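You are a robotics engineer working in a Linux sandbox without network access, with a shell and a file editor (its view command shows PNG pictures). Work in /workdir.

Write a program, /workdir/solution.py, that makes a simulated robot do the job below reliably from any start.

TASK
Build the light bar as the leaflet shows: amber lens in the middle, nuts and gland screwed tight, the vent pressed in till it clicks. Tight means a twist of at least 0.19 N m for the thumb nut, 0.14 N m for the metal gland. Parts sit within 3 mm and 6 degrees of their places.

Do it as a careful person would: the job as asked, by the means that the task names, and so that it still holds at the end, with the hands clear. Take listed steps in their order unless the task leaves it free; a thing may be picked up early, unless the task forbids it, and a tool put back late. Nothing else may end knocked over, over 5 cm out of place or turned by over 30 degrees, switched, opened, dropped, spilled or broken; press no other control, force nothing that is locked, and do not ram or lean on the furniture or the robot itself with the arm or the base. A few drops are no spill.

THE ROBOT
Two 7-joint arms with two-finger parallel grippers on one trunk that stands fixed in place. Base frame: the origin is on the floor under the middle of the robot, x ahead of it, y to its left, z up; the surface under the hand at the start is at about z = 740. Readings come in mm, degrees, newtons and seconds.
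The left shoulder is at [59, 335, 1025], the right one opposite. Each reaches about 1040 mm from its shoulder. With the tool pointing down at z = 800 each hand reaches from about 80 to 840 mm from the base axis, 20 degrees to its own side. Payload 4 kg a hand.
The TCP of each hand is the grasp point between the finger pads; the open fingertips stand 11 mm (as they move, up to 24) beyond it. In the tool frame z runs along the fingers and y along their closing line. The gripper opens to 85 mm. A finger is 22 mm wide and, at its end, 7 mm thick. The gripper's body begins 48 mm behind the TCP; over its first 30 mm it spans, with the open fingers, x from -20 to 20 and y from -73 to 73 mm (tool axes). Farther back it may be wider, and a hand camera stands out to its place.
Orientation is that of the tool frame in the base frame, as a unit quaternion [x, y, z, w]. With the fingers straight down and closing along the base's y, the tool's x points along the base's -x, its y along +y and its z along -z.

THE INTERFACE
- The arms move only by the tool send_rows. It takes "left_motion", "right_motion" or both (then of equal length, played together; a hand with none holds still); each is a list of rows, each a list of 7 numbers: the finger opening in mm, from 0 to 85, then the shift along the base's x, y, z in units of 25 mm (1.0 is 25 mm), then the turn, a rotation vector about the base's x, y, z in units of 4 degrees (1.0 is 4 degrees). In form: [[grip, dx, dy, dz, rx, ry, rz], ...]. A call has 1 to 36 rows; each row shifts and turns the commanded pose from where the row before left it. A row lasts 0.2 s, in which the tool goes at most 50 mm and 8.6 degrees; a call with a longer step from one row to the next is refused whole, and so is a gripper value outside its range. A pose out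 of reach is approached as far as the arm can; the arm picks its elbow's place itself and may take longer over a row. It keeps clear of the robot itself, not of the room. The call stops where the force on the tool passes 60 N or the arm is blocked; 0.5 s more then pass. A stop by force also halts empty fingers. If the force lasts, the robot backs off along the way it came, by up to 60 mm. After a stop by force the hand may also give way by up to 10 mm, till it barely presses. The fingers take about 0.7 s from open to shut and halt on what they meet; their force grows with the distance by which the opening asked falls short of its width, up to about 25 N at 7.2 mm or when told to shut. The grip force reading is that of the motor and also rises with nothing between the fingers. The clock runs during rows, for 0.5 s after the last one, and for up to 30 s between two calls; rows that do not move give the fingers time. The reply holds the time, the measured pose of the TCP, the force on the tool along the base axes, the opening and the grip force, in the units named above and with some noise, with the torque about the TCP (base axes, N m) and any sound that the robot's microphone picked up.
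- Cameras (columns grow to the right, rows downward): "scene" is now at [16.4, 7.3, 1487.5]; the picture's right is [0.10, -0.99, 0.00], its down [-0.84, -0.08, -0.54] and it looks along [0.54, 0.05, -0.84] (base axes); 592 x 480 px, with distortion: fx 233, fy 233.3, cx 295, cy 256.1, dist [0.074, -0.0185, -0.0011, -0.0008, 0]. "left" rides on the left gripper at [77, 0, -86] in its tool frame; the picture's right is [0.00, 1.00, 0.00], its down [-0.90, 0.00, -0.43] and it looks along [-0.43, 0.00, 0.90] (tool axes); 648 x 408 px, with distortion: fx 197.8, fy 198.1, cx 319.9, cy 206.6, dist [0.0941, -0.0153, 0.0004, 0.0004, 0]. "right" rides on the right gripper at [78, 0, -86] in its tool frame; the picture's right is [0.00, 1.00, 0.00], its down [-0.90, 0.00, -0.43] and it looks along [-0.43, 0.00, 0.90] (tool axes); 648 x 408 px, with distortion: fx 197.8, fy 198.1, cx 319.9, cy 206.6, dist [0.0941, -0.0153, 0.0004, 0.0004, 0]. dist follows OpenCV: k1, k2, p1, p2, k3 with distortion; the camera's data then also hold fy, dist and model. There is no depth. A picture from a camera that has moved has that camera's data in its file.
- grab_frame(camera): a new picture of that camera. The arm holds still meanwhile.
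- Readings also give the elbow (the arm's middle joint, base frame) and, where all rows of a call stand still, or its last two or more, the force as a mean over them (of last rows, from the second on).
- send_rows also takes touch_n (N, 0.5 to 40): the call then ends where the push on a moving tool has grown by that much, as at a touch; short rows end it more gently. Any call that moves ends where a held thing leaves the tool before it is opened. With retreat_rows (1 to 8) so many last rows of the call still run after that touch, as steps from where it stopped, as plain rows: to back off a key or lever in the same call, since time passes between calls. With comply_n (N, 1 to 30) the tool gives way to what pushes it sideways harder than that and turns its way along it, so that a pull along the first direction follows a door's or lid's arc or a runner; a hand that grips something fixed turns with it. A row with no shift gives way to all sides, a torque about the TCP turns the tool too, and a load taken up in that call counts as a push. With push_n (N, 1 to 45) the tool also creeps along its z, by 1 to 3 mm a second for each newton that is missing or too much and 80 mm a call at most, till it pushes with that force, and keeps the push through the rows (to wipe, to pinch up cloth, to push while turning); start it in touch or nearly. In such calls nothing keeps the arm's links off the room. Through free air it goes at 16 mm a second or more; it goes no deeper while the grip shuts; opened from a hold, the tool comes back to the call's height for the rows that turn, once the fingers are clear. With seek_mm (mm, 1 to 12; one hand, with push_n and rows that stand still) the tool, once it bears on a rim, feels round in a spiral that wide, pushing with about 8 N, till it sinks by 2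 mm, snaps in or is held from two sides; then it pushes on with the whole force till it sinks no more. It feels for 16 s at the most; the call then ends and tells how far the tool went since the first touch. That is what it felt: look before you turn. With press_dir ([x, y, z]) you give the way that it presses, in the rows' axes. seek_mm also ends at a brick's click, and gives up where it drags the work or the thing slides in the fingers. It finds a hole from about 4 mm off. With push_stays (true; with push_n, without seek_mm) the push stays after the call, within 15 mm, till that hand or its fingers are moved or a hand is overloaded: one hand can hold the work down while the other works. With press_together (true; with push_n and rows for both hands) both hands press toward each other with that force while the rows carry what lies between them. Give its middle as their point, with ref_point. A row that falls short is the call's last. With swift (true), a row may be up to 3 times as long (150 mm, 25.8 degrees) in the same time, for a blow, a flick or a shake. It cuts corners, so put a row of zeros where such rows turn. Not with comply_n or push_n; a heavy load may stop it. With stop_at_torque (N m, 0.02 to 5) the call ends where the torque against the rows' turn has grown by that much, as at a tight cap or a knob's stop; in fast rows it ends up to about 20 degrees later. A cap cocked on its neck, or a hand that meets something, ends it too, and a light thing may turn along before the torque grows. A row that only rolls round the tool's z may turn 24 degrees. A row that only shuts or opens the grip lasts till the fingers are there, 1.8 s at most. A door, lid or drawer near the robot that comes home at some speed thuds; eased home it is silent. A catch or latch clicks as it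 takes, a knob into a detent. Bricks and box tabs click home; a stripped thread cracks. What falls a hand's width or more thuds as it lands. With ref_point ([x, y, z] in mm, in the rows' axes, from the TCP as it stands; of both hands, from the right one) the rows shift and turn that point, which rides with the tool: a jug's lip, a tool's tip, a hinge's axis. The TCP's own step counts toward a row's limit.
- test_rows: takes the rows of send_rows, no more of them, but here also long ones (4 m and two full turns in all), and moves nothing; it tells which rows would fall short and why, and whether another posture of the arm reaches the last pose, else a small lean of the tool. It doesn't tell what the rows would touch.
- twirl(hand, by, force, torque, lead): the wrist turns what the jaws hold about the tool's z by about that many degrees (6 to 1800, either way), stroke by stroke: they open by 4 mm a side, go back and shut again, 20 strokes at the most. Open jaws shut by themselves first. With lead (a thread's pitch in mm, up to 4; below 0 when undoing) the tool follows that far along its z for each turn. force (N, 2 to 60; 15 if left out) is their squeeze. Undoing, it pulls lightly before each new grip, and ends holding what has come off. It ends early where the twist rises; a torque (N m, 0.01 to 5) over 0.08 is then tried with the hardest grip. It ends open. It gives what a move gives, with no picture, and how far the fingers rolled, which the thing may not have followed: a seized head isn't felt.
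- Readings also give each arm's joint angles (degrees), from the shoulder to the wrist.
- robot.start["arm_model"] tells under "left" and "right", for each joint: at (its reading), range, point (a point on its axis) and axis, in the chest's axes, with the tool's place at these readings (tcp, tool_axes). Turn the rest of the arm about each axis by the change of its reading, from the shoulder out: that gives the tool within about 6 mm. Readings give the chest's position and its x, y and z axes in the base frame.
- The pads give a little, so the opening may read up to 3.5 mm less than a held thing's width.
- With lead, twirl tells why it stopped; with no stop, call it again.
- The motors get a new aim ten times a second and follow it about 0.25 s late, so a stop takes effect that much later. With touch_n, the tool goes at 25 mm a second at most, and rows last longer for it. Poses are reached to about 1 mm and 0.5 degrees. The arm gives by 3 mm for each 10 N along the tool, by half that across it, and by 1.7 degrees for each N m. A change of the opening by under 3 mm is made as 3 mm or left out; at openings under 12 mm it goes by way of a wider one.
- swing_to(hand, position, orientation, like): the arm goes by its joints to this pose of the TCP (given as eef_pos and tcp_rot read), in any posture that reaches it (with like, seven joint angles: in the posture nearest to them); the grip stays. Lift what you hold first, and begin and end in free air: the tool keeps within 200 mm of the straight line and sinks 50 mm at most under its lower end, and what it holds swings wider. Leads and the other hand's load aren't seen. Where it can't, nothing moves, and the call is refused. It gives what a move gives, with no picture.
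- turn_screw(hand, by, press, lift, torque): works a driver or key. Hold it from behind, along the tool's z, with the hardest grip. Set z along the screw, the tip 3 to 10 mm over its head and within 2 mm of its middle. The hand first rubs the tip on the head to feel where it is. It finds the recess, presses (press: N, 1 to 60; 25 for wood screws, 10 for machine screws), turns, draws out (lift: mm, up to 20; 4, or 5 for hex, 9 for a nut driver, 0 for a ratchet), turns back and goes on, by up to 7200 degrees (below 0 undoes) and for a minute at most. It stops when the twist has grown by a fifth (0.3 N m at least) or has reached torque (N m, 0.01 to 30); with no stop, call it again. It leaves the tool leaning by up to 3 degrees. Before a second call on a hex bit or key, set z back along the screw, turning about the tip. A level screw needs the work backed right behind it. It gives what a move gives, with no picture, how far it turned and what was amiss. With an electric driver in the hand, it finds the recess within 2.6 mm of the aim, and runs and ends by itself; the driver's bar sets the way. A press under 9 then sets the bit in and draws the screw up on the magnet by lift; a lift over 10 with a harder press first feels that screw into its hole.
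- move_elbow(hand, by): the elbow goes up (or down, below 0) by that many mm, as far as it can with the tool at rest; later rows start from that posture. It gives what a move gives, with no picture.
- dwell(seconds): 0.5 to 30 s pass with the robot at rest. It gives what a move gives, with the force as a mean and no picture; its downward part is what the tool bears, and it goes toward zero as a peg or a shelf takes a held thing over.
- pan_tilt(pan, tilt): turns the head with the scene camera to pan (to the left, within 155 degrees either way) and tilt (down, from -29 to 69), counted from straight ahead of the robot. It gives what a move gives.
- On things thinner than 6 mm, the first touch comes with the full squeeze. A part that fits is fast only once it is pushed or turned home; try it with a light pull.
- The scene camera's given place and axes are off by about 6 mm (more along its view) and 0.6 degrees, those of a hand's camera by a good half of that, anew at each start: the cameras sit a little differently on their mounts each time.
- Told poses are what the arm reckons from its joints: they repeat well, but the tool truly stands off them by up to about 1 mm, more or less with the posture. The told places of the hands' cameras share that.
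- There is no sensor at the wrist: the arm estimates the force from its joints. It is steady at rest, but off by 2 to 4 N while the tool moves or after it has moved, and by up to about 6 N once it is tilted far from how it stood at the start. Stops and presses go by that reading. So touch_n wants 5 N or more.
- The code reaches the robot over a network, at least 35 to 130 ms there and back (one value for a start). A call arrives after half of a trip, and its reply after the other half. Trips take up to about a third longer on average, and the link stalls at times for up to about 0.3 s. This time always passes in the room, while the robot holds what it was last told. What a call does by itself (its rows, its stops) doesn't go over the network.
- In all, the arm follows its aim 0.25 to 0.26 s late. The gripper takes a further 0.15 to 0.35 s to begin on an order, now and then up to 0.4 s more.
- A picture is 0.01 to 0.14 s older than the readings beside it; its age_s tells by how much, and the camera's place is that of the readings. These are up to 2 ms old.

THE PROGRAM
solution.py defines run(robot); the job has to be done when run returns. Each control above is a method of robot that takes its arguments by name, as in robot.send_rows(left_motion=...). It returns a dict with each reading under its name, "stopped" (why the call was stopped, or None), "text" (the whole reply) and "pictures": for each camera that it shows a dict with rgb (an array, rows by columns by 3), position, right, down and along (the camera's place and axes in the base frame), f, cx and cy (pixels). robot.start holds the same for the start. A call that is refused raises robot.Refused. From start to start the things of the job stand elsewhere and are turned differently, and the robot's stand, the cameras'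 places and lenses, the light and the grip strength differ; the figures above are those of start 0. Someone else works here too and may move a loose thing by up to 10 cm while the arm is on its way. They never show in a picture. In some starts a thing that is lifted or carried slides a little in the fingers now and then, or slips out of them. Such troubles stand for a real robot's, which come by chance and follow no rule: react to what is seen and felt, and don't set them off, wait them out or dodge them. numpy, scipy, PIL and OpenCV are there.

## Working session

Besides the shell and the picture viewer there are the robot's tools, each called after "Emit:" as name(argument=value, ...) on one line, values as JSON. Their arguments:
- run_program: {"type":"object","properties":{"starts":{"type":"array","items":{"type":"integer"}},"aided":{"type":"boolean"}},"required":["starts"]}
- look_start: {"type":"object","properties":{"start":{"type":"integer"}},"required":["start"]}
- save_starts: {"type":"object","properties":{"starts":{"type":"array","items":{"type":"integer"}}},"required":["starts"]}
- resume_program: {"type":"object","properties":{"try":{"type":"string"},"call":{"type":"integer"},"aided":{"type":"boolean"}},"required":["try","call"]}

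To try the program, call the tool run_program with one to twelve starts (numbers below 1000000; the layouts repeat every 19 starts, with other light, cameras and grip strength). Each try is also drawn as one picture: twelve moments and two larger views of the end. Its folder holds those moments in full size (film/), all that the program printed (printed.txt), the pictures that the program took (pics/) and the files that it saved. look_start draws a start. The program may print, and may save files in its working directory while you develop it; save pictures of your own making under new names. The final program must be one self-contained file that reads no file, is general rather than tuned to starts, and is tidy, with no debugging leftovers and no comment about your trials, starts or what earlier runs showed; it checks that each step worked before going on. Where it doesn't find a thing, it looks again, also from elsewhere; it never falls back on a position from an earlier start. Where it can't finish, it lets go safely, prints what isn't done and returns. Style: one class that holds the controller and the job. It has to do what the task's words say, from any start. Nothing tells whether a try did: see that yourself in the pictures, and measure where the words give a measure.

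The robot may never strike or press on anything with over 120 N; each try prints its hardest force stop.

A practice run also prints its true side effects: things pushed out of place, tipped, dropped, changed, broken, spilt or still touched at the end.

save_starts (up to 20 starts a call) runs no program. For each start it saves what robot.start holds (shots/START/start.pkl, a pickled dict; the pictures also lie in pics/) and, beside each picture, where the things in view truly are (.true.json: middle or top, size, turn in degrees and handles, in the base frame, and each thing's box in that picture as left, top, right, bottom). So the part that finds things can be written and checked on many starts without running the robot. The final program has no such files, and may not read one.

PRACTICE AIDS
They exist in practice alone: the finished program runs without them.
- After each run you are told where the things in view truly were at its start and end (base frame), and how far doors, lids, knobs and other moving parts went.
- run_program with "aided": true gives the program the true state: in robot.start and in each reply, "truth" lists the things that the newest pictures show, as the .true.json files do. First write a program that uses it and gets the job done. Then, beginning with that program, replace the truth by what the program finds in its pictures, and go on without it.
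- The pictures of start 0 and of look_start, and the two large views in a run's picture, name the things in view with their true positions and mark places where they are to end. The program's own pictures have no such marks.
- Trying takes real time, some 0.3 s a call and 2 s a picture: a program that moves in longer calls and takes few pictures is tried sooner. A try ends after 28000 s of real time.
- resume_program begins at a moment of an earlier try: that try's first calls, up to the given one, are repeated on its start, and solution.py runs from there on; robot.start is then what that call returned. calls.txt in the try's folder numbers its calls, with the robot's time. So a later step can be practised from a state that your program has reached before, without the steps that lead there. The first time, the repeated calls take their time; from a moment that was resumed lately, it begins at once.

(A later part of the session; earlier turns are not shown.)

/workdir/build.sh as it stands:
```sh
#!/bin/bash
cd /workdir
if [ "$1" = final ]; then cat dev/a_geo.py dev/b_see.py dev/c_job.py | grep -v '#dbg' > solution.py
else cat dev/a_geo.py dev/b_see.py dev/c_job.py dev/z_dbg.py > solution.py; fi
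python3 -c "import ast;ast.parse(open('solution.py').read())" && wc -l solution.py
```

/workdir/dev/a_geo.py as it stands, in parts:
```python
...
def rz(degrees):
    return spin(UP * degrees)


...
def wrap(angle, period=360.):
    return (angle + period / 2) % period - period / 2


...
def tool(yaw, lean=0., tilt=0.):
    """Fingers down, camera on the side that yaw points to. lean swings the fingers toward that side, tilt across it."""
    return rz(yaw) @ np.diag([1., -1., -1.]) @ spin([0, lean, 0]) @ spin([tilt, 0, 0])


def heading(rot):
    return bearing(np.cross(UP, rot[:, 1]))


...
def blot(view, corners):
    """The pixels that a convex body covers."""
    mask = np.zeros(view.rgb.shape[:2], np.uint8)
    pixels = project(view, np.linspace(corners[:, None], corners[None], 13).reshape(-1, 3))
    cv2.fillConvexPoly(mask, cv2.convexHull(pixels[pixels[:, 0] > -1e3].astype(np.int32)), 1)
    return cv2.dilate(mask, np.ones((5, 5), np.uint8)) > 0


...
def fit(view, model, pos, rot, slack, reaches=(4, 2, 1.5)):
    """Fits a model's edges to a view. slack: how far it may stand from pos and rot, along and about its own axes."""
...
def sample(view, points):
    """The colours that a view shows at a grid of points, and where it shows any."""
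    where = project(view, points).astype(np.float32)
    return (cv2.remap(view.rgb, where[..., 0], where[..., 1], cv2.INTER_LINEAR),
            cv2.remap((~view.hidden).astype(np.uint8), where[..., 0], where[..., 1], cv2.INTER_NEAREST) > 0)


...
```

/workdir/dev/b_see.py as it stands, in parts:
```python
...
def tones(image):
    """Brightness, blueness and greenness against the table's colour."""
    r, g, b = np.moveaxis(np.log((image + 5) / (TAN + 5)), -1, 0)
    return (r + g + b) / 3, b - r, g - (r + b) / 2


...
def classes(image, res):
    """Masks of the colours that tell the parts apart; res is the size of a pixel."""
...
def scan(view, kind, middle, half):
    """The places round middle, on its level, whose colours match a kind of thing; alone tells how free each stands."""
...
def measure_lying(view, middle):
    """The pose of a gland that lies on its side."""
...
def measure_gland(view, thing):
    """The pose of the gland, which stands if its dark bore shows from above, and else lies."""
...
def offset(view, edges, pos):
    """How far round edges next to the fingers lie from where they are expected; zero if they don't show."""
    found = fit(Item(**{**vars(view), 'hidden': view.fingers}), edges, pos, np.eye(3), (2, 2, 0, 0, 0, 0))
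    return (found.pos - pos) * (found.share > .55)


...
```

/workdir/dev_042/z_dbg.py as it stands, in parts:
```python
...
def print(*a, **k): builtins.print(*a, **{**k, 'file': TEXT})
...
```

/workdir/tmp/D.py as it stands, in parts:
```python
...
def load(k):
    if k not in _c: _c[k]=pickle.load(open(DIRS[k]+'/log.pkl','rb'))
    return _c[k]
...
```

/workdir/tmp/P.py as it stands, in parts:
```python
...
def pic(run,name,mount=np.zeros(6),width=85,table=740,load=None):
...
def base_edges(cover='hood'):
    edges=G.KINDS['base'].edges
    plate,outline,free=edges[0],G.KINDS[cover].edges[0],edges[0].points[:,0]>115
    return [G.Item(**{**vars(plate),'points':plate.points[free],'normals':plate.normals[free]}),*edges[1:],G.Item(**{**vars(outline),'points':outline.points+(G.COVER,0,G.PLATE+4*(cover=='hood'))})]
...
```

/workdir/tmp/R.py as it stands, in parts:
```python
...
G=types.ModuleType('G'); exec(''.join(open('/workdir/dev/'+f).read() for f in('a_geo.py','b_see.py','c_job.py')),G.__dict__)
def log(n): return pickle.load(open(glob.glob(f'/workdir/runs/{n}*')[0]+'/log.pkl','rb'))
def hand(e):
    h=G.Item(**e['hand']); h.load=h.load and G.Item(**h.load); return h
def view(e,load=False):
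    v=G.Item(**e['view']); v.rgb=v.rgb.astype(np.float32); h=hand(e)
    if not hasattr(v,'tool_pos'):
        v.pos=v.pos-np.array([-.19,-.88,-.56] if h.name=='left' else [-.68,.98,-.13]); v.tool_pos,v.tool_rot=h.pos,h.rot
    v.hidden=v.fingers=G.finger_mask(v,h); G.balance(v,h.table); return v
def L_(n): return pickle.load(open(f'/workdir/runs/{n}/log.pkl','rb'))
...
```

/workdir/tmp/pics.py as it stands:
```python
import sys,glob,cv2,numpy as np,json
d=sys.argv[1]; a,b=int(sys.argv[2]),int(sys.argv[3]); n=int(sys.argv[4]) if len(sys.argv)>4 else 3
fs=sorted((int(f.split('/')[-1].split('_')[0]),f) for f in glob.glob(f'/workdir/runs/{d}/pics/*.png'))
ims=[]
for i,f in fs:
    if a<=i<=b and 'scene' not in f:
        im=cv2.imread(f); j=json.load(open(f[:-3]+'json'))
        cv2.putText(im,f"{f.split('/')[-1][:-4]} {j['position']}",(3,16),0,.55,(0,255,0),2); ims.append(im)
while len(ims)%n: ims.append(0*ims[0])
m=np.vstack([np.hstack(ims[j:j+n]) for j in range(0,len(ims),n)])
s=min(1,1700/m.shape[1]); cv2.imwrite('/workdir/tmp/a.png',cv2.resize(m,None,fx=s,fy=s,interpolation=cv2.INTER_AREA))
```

View /workdir/tmp/a.png

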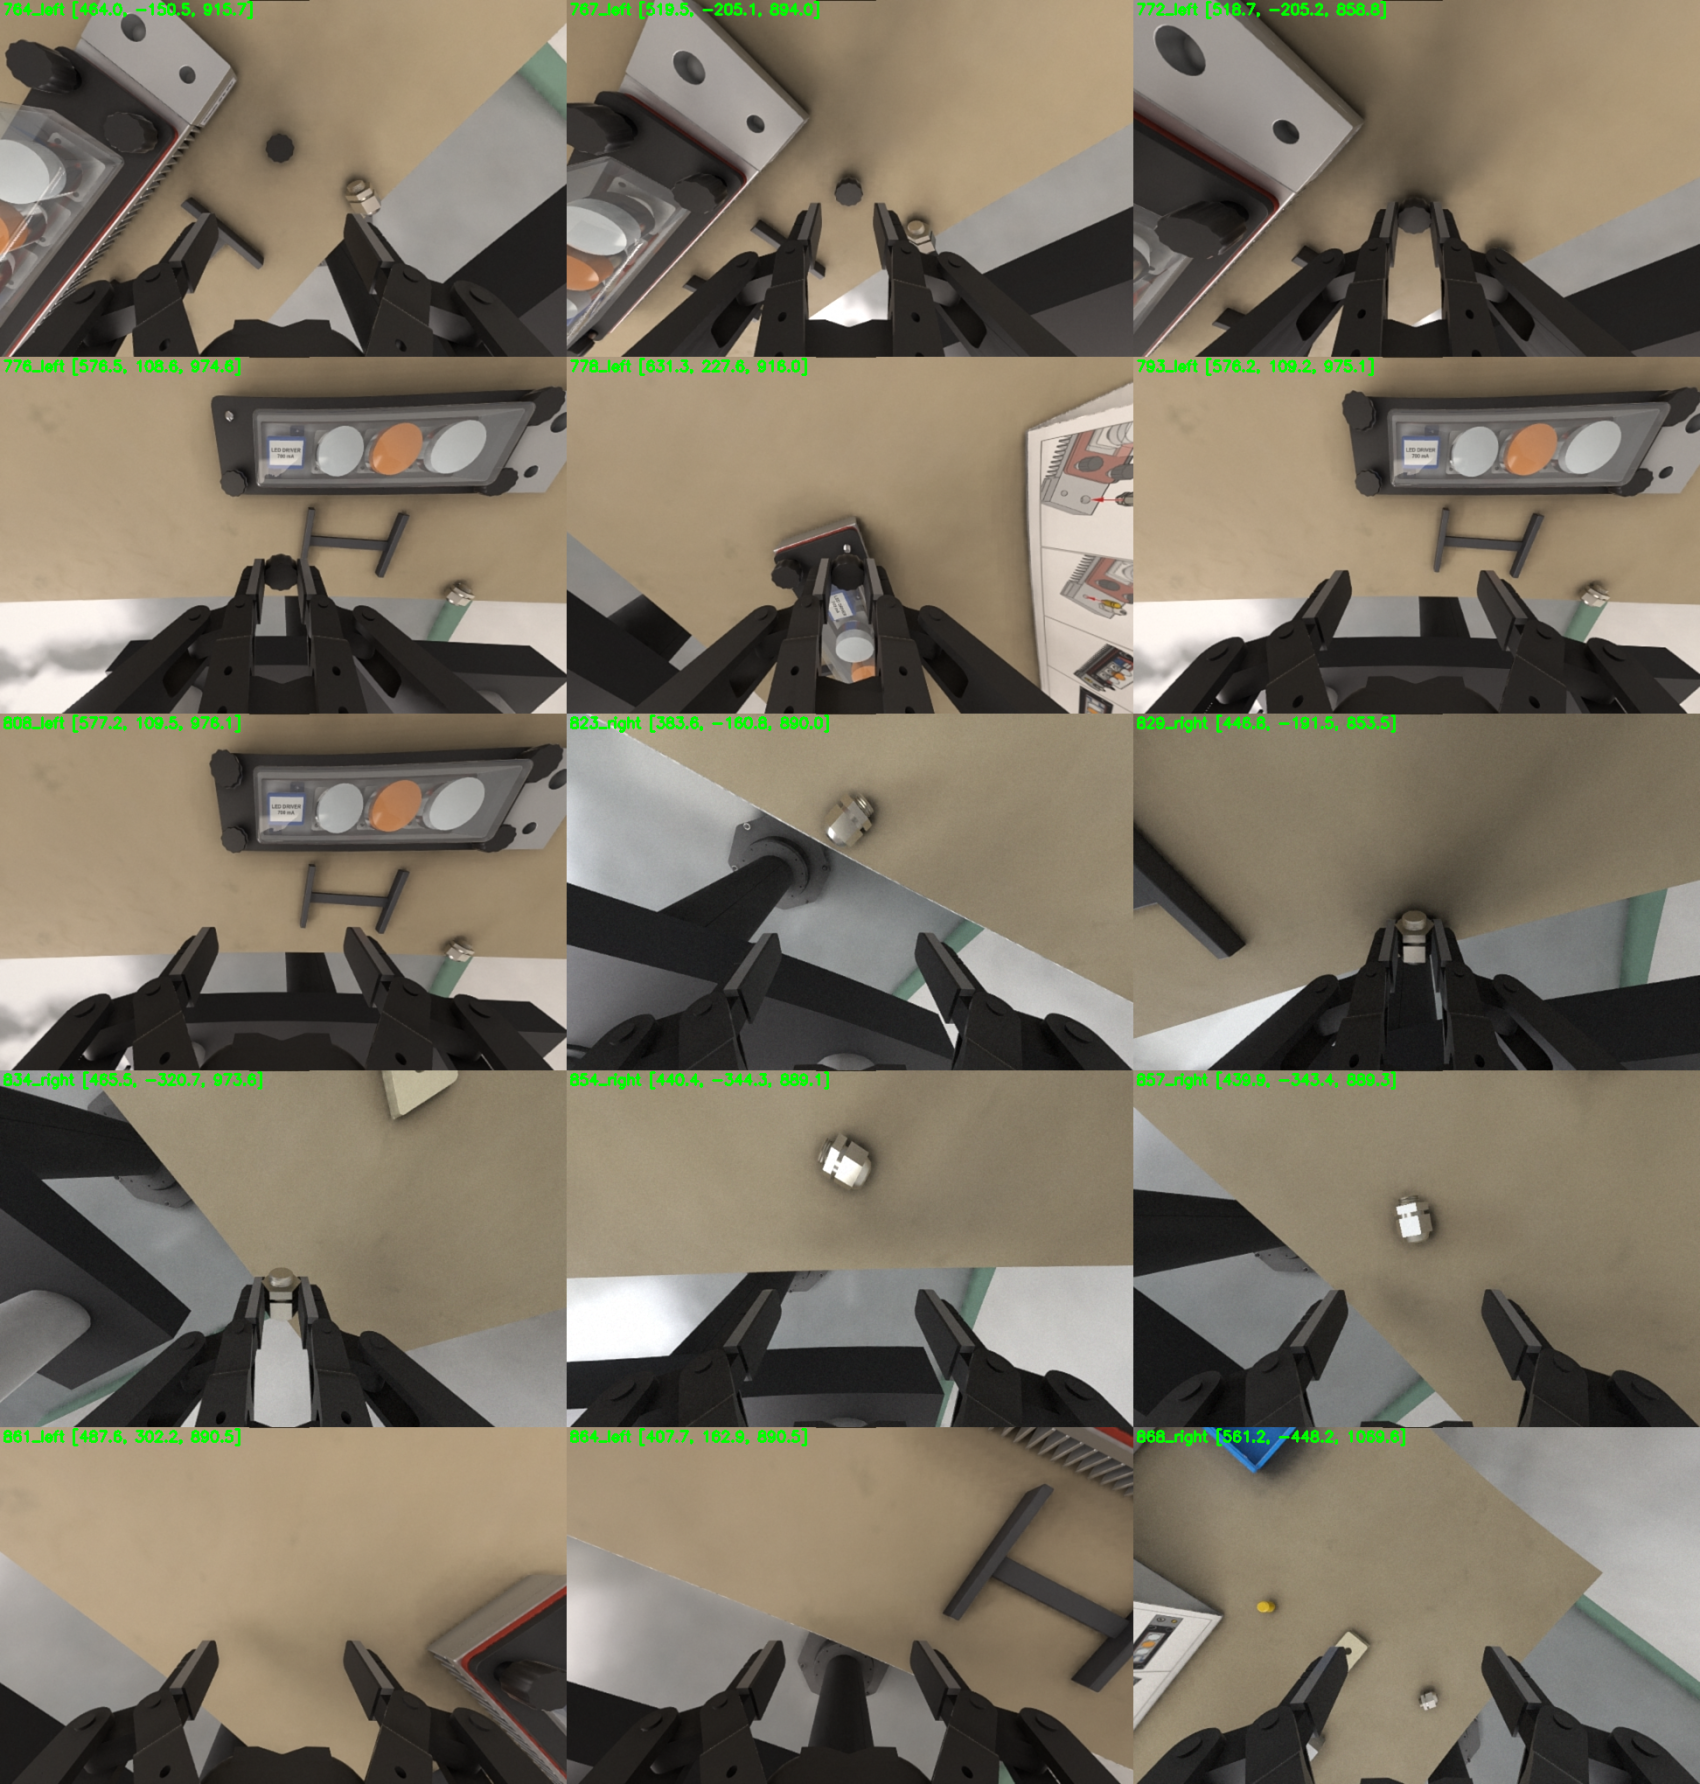

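```bash
cd /workdir && ./build.sh >/dev/null && cat tmp/R.py && cd tmp && cat > t1.py <<'E'
from P import *
for n in ('823_right.png','854_right.png','857_right.png','941_right.png','944_right.png'):
    v=pic('045_start99',n[:-4])
    mid=v.pos*G.FLAT+G.UP*740
    finds=G.scan(v,'gland',mid,130)
    print(n,[(f.pos.round(),round(f.alone,2)) for f in finds])
    for f in finds:
        g=G.measure_gland(v,f); print('   ',g.kind,g.pos.round(1),g.yaw,g.share)
        g=G.measure_lying(v,G.measure_lying(v,f.pos).pos); print('   lying',g.pos.round(1),g.yaw,g.share)
        x, y = np.mgrid[-32:33, -32:33]
        image, valid = G.sample(v, g.pos + np.stack([x, y, 14 + 0 * x], -1) @ G.rz(g.yaw).T)
        radius = np.hypot(np.maximum(abs(x) - 4, 0), y)
        print('   alone',(G.classes(image, 1.)['table'] & valid)[(radius > 19) & (radius < 27)].mean(), np.percentile(G.tones(image[radius < 10]), 75, axis=1))
E
python3 t1.py; cd ..; python3 tmp/pics.py 045_start99 928 987 3
```

```text
import pickle,glob,sys,types,numpy as np,cv2
from D import mont
np.set_printoptions(suppress=True, linewidth=200, precision=2, legacy='1.25')
G=types.ModuleType('G'); exec(''.join(open('/workdir/dev/'+f).read() for f in('a_geo.py','b_see.py','c_job.py')),G.__dict__)
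def log(n): return pickle.load(open(glob.glob(f'/workdir/runs/{n}*')[0]+'/log.pkl','rb'))
def hand(e):
    h=G.Item(**e['hand']); h.load=h.load and G.Item(**h.load); return h
def view(e,load=False):
    v=G.Item(**e['view']); v.rgb=v.rgb.astype(np.float32); h=hand(e)
    if not hasattr(v,'tool_pos'):
        v.pos=v.pos-np.array([-.19,-.88,-.56] if h.name=='left' else [-.68,.98,-.13]); v.tool_pos,v.tool_rot=h.pos,h.rot
    v.hidden=v.fingers=G.finger_mask(v,h); G.balance(v,h.table); return v
def L_(n): return pickle.load(open(f'/workdir/runs/{n}/log.pkl','rb'))
def strip(L,idx,mid,half,res,out='/workdir/tmp/a.png',n=8):
    ims=[]
    for i in idx:
        v=view(L[i]); img,valid,p=G.rectify(v,np.array(mid,float),half,res)
        if valid.mean()<.6: continue
        im=np.ascontiguousarray(np.clip(img*valid[...,None],0,255)[::-1,::-1,::-1]).astype(np.uint8)
        cv2.putText(im,f"{i} {L[i]['tag'][:8]} {L[i]['kind']}",(3,12),0,.4,(0,255,0),1); ims.append(im)
    while len(ims)%n: ims.append(0*ims[0])
    cv2.imwrite(out,np.vstack([np.hstack(ims[j:j+n]) for j in range(0,len(ims),n)]))
823_right.png [(array([ 383., -165.,  740.]), 0.95)]
    lying gland [ 377.  -166.1  740. ] 160.0 1.2372001
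   lying [ 377.  -166.1  740. ] 160.0 1.2372001
   alone 0.7815457413249212 [ 0.07  0.16 -0.02]
854_right.png [(array([ 442., -339.,  740.]), 0.96), (array([ 434., -359.,  740.]), 0.86)]
    lying gland [ 441.2 -341.8  740. ] 240.0 0.0
   lying [ 441.2 -341.8  740. ] 240.0 1.4420698
   alone 1.0 [ 0.68  0.27 -0.02]
    lying gland [ 441.4 -341.9  740. ] 240.0 0.0
   lying [ 441.4 -341.9  740. ] 240.0 1.4434825
   alone 1.0 [ 0.68  0.27 -0.02]
857_right.png [(array([ 439., -340.,  740.]), 0.98), (array([ 432., -362.,  740.]), 0.85)]
    lying gland [ 438.3 -342.4  740. ] 240.0 0.0
   lying [ 438.3 -342.4  740. ] 240.0 1.4981668
   alone 1.0 [ 0.68  0.29 -0.04]
    lying gland [ 438.4 -343.   740. ] 240.0 0.0
   lying [ 438.4 -343.   740. ] 240.0 1.4936364
   alone 1.0 [ 0.68  0.29 -0.04]
941_right.png [(array([ 445., -343.,  740.]), 0.98)]
    lying gland [ 435.9 -333.3  740. ] 208.0 1.0613862
   lying [ 435.9 -333.3  740. ] 208.0 1.0613862
   alone 0.9345425867507886 [ 0.43  0.21 -0.03]
944_right.png [(array([ 435., -344.,  740.]), 0.97)]
    lying gland [ 440.4 -340.2  740. ] 224.0 1.1148934
   lying [ 440.4 -340.2  740. ] 224.0 1.1148934
   alone 1.0 [-0.01  0.16 -0.02]
```

View /workdir/tmp/a.png

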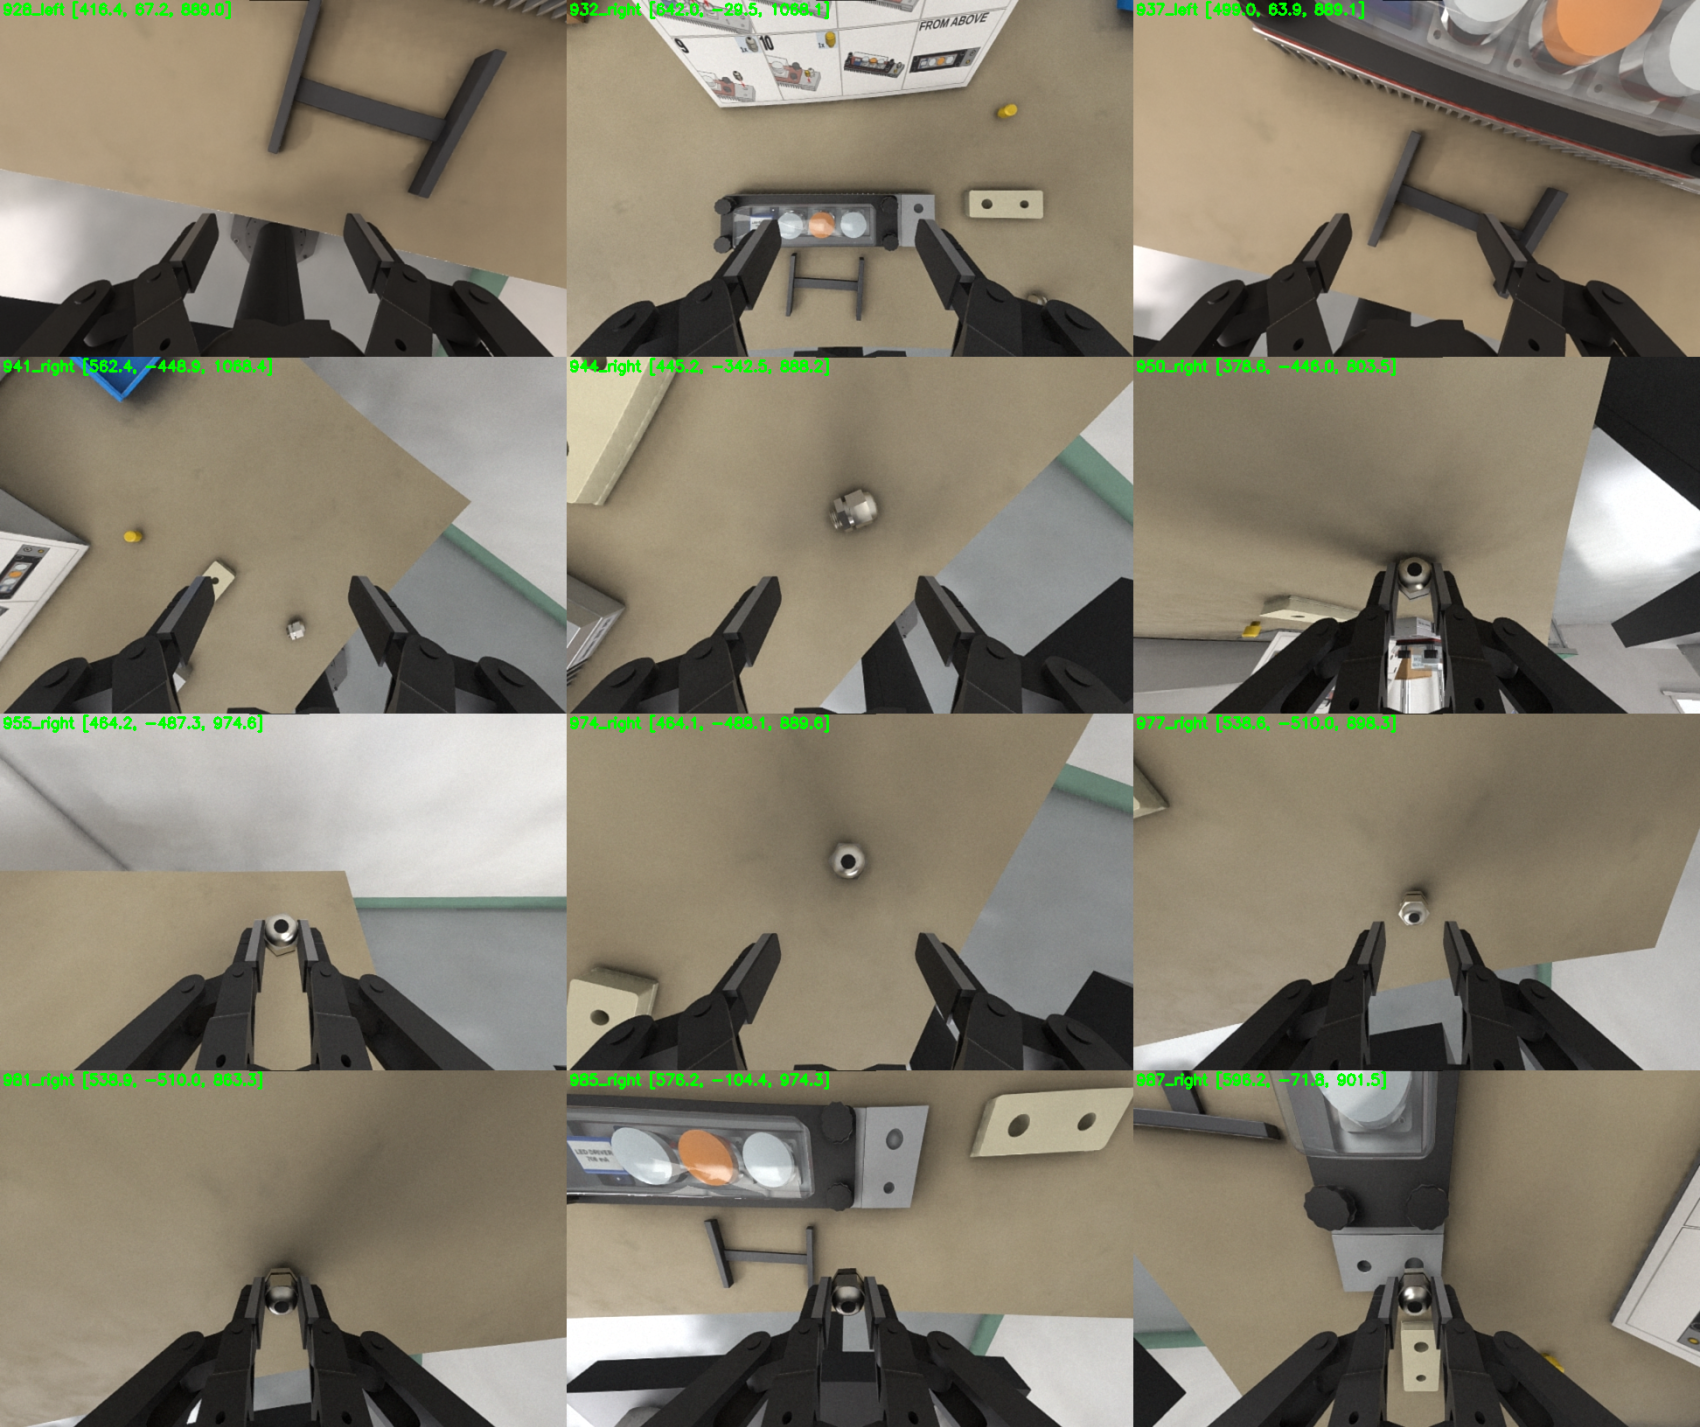

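```bash
cd /workdir && cat tmp/ed.py; ls runs/045_start100/pics | grep png | tail -62 | tr '\n' ' '; ls -d runs/0[34]*_start* | xargs -I{} sh -c 'test -f {}/log.pkl && echo -n "{} "' | sed 's/runs\///g'
```

```text
def edit(path, pairs):
    s=open(path).read()
    for a,b in pairs:
        assert s.count(a)==1,(s.count(a),a)
        s=s.replace(a,b)
    open(path,'w').write(s)
def between(path,a,b):
    s=open(path).read(); i=s.index(a); return s[i:s.index(b,i)] if b else s[i:]
A,B,C='/workdir/dev/a_geo.py','/workdir/dev/b_see.py','/workdir/dev/c_job.py'
671_left.png 674_left.png 678_left.png 682_left.png 684_left.png 701_left.png 716_left.png 731_right.png 734_right.png 738_right.png 743_right.png 745_right.png 761_right.png 776_right.png 791_right.png 794_right.png 798_right.png 803_right.png 824_left.png 827_left.png 831_left.png 835_left.png 837_left.png 852_left.png 855_left.png 864_left.png 868_right.png 871_right.png 876_left.png 880_right.png 884_left.png 887_left.png 891_right.png 895_left.png 899_right.png 903_left.png 907_left.png 910_left.png 913_left.png 917_right.png 921_left.png 924_left.png 927_left.png 931_right.png 935_left.png 939_right.png 942_right.png 945_right.png 950_left.png 954_right.png 957_right.png 960_right.png 963_right.png 969_left.png 972_left.png 976_right.png 981_right.png 984_right.png 987_right.png 990_right.png 994_left.png 998_left.png 030_start38 030_start39 030_start40 030_start41 030_start43 030_start45 030_start47 030_start48 030_start49 030_start51 031_start0 032_start0 033_start0 033_start1 033_start14 033_start17 033_start5 033_start9 034_start0 034_start1 034_start10 034_start11 034_start2 034_start3 034_start4 034_start5 034_start6 034_start7 034_start8 034_start9 035_start0 035_start1 035_start13 035_start14 035_start18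 035_start3 035_start6 035_start8 036_start1 036_start10 036_start12 036_start14 036_start17 036_start18 036_start2 036_start3 036_start5 036_start6 036_start8 036_start9 037_start0 037_start11 037_start13 037_start15 037_start16 037_start19 037_start20 037_start21 037_start4 037_start7 038_start17 038_start18 038_start2 038_start22 038_start25 038_start8 039_start1 039_start10 039_start12 039_start14 039_start17 039_start18 039_start2 039_start3 039_start5 039_start6 039_start8 039_start9 040_start42 040_start44 040_start46 040_start50 041_start42 041_start44 041_start50 041_start52 042_start57 042_start61 042_start64 042_start68 042_start70 042_start72 042_start73 042_start76 042_start80 042_start83 042_start87 042_start91 044_start73 
```

```bash
cd /workdir/tmp && cat > t2.py <<'E'
from P import *
import multiprocessing as mp
runs=[p.split('/')[-2] for p in sorted(glob.glob('/workdir/runs/04[0-4]*/log.pkl')+glob.glob('/workdir/runs/039*/log.pkl'))]
def work(r):
    L=L_(r); out=[]
    for i,e in enumerate(L):
        if e['tag']=='place' and e['kind'] in('nut','gland') and e['hand']['load']:
            v=view(e); h=hand(e); bp,by=e['base']; rot=G.rz(by); foot=bp+rot@e['step']
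            box=np.array([[x,y,z] for x in(-17,17) for y in(-17,17) for z in(0,32)])
            v.hidden=v.fingers|G.blot(v,h.pos+(h.load.at+box@h.load.rot.T)@h.rot.T)
            f=G.fit(v,base_edges(),bp,rot,(3,3,0,0,0,.5),(4,2.5,1.5))
            d=f.pos+f.rot@e['step']-foot
            s=G.offset(v,G.STUD,foot) if e['kind']=='nut' else 0*d
            T=G.tool(G.heading(h.rot))
            out.append((r,i,e['kind'],(T.T@d)[:2].round(1),(T.T@s)[:2].round(1),round(f.share,2),f.hits,round(G.wrap(G.heading(h.rot)-by-180*(e['step'][0]<0)))))
    return out
with mp.Pool(4) as p: res=sum(p.map(work,runs),[])
for o in res[:60]: print(*o)
n=[o for o in res if o[2]=='nut' and o[4].any()]
for name,sel in(('out',[o for o in n if abs(o[7])<90]),('in',[o for o in n if abs(o[7])>90])):
    d=np.array([o[3] for o in sel]); s=np.array([o[4] for o in sel])
    print(name,len(sel),d.mean(0),d.std(0),s.mean(0),s.std(0),(d-s).mean(0),(d-s).std(0))
E
nproc; time python3 t2.py
```

```text
2
039_start1 111 nut [0.4 0.9] [0.6 0.9] 0.89 76 20
039_start1 118 nut [-0.1  0.2] [-0.3 -1.1] 0.93 14 20
039_start1 125 nut [ 0.1 -0.2] [ 0.2 -1.1] 0.81 13 20
039_start1 132 nut [-0.5 -0.3] [-0.8 -0.7] 0.93 99 160
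039_start1 164 nut [-0.1 -0. ] [-0.3 -0.7] 0.53 9 -20
039_start1 177 gland [-0.1 -0.6] [0. 0.] 0.8 75 180
039_start10 115 nut [-0.  -0.2] [0.3 0.1] 0.98 99 -160
039_start10 126 nut [-0.8  0.3] [-0.8 -0.2] 1.0 71 -160
039_start10 133 nut [-0.2  0.3] [ 0. -0.] 0.93 99 160
039_start10 144 nut [-0.1 -0.1] [0.6 0. ] 0.56 9 -20
039_start10 157 gland [ 0.  -0.1] [0. 0.] 0.77 71 180
039_start12 105 nut [ 0.  -0.4] [ 0.1 -0.5] 0.97 102 -160
039_start12 112 nut [0. 0.] [ 0.  -0.7] 0.75 9 20
039_start12 119 nut [0. 0.] [-0.1 -0.2] 0.92 97 160
039_start12 131 nut [-0.1 -0.4] [ 0.7 -1.3] 0.14 1 -20
039_start12 141 gland [-0.2 -0.3] [0. 0.] 0.81 79 180
039_start14 108 nut [ 0.3 -0.1] [0.5 0. ] 0.88 75 20
039_start14 115 nut [-0.2  0.3] [-0.7  0.5] 0.86 12 20
039_start14 126 nut [-0.1  0.1] [-0.3 -0.2] 0.94 102 160
039_start14 137 nut [0.  0.6] [ 0.1 -0. ] 0.91 61 160
039_start14 147 gland [-0.6 -0.3] [0. 0.] 0.76 73 -180
039_start17 111 nut [-0.2  1. ] [0.2 0.3] 0.86 73 20
039_start17 118 nut [-0.1  0.2] [-0.1  0. ] 0.92 12 20
039_start17 125 nut [-0.3  0.1] [-0.1 -0.3] 0.94 102 160
039_start17 136 nut [-0.9  0.4] [-0.8  0.4] 0.9 62 160
039_start17 146 gland [-0.4 -0.3] [0. 0.] 0.74 72 -180
039_start18 109 nut [-0.3 -0.3] [ 0.  -0.4] 0.98 100 -160
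039_start18 116 nut [-0.1  0.3] [ 0.6 -0.4] 1.0 8 20
039_start18 123 nut [0.1 0.2] [ 0.1 -0.4] 0.94 101 160
039_start18 134 nut [-0.1  0.2] [-0.2  1. ] 0.9 62 160
039_start18 147 gland [-0.1 -0.3] [0. 0.] 0.74 71 180
039_start3 109 nut [-0.5 -0.1] [-0.1 -0.4] 0.92 72 20
039_start3 116 nut [ 0.1 -0.2] [ 0.4 -0.9] 1.0 8 20
039_start3 123 nut [-0.5  0.2] [-0.3  0.3] 0.92 97 160
039_start3 130 nut [-0.1 -0.3] [ 0.2 -0.5] 0.25 2 -20
039_start3 140 gland [-0.6 -0.2] [0. 0.] 0.73 69 180
039_start5 105 nut [ 0.4 -0.4] [ 0.5 -0. ] 1.0 104 -160
039_start5 116 nut [-0.6  0. ] [-0.8  0.4] 1.0 69 -160
039_start5 127 nut [ 0.1 -0.1] [ 0.5 -0.2] 0.84 92 160
039_start5 138 nut [0.  0.3] [ 0.8 -0.5] 0.67 10 -20
039_start5 151 gland [-0.3 -0.4] [0. 0.] 0.8 75 180
039_start6 113 nut [-0.2  0. ] [ 0.2 -0.1] 0.99 77 20
039_start6 120 nut [-0.1  0.4] [-0.  -0.2] 1.0 9 20
039_start6 127 nut [-0.3 -0.1] [-0.2 -0.2] 0.93 100 160
039_start6 139 nut [-0.4  0.2] [0.1 0.1] 0.91 63 160
039_start6 149 gland [-0.2  0.1] [0. 0.] 0.8 76 180
039_start8 112 nut [0. 0.] [-0.3  0.2] 1.0 102 -160
039_start8 119 nut [-0.   0.1] [0.4 0.3] 1.0 13 20
039_start8 126 nut [-0.3  0.1] [0.3 0.1] 0.89 93 160
039_start8 136 nut [-0.5  0.2] [-0.9  0.1] 0.91 58 160
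039_start8 152 gland [-0.4  0.1] [0. 0.] 0.81 76 180
039_start9 105 nut [-0.8 -0.2] [-0.4 -0.1] 1.0 101 -160
039_start9 113 nut [-0.7 -0.4] [-0.8 -0.3] 1.0 69 -160
039_start9 120 nut [-0.3  0.1] [-0.2 -0.2] 0.92 96 160
039_start9 143 nut [-0.1 -0.1] [ 0.5 -0. ] 0.5 7 -20
039_start9 153 gland [-0.2 -0.3] [0. 0.] 0.86 81 180
041_start42 107 nut [0.2 0. ] [0.2 0.5] 1.0 103 -160
041_start42 117 nut [-0.   0.1] [ 0.4 -0.2] 1.0 8 20
041_start42 126 nut [-0.2  0.3] [-0.1  0.3] 0.92 100 160
041_start42 139 nut [-0.1 -0.2] [ 1.2 -0.4] 0.5 7 -20
out 52 [-0.12  0.05] [0.27 0.42] [ 0.31 -0.2 ] [0.55 0.59] [-0.43  0.25] [0.45 0.44]
in 51 [-0.23  0.09] [0.33 0.33] [-0.09  0.1 ] [0.45 0.4 ] [-0.14 -0.01] [0.28 0.35]
real	0m9.618s
user	0m10.834s
sys	0m5.721s
```

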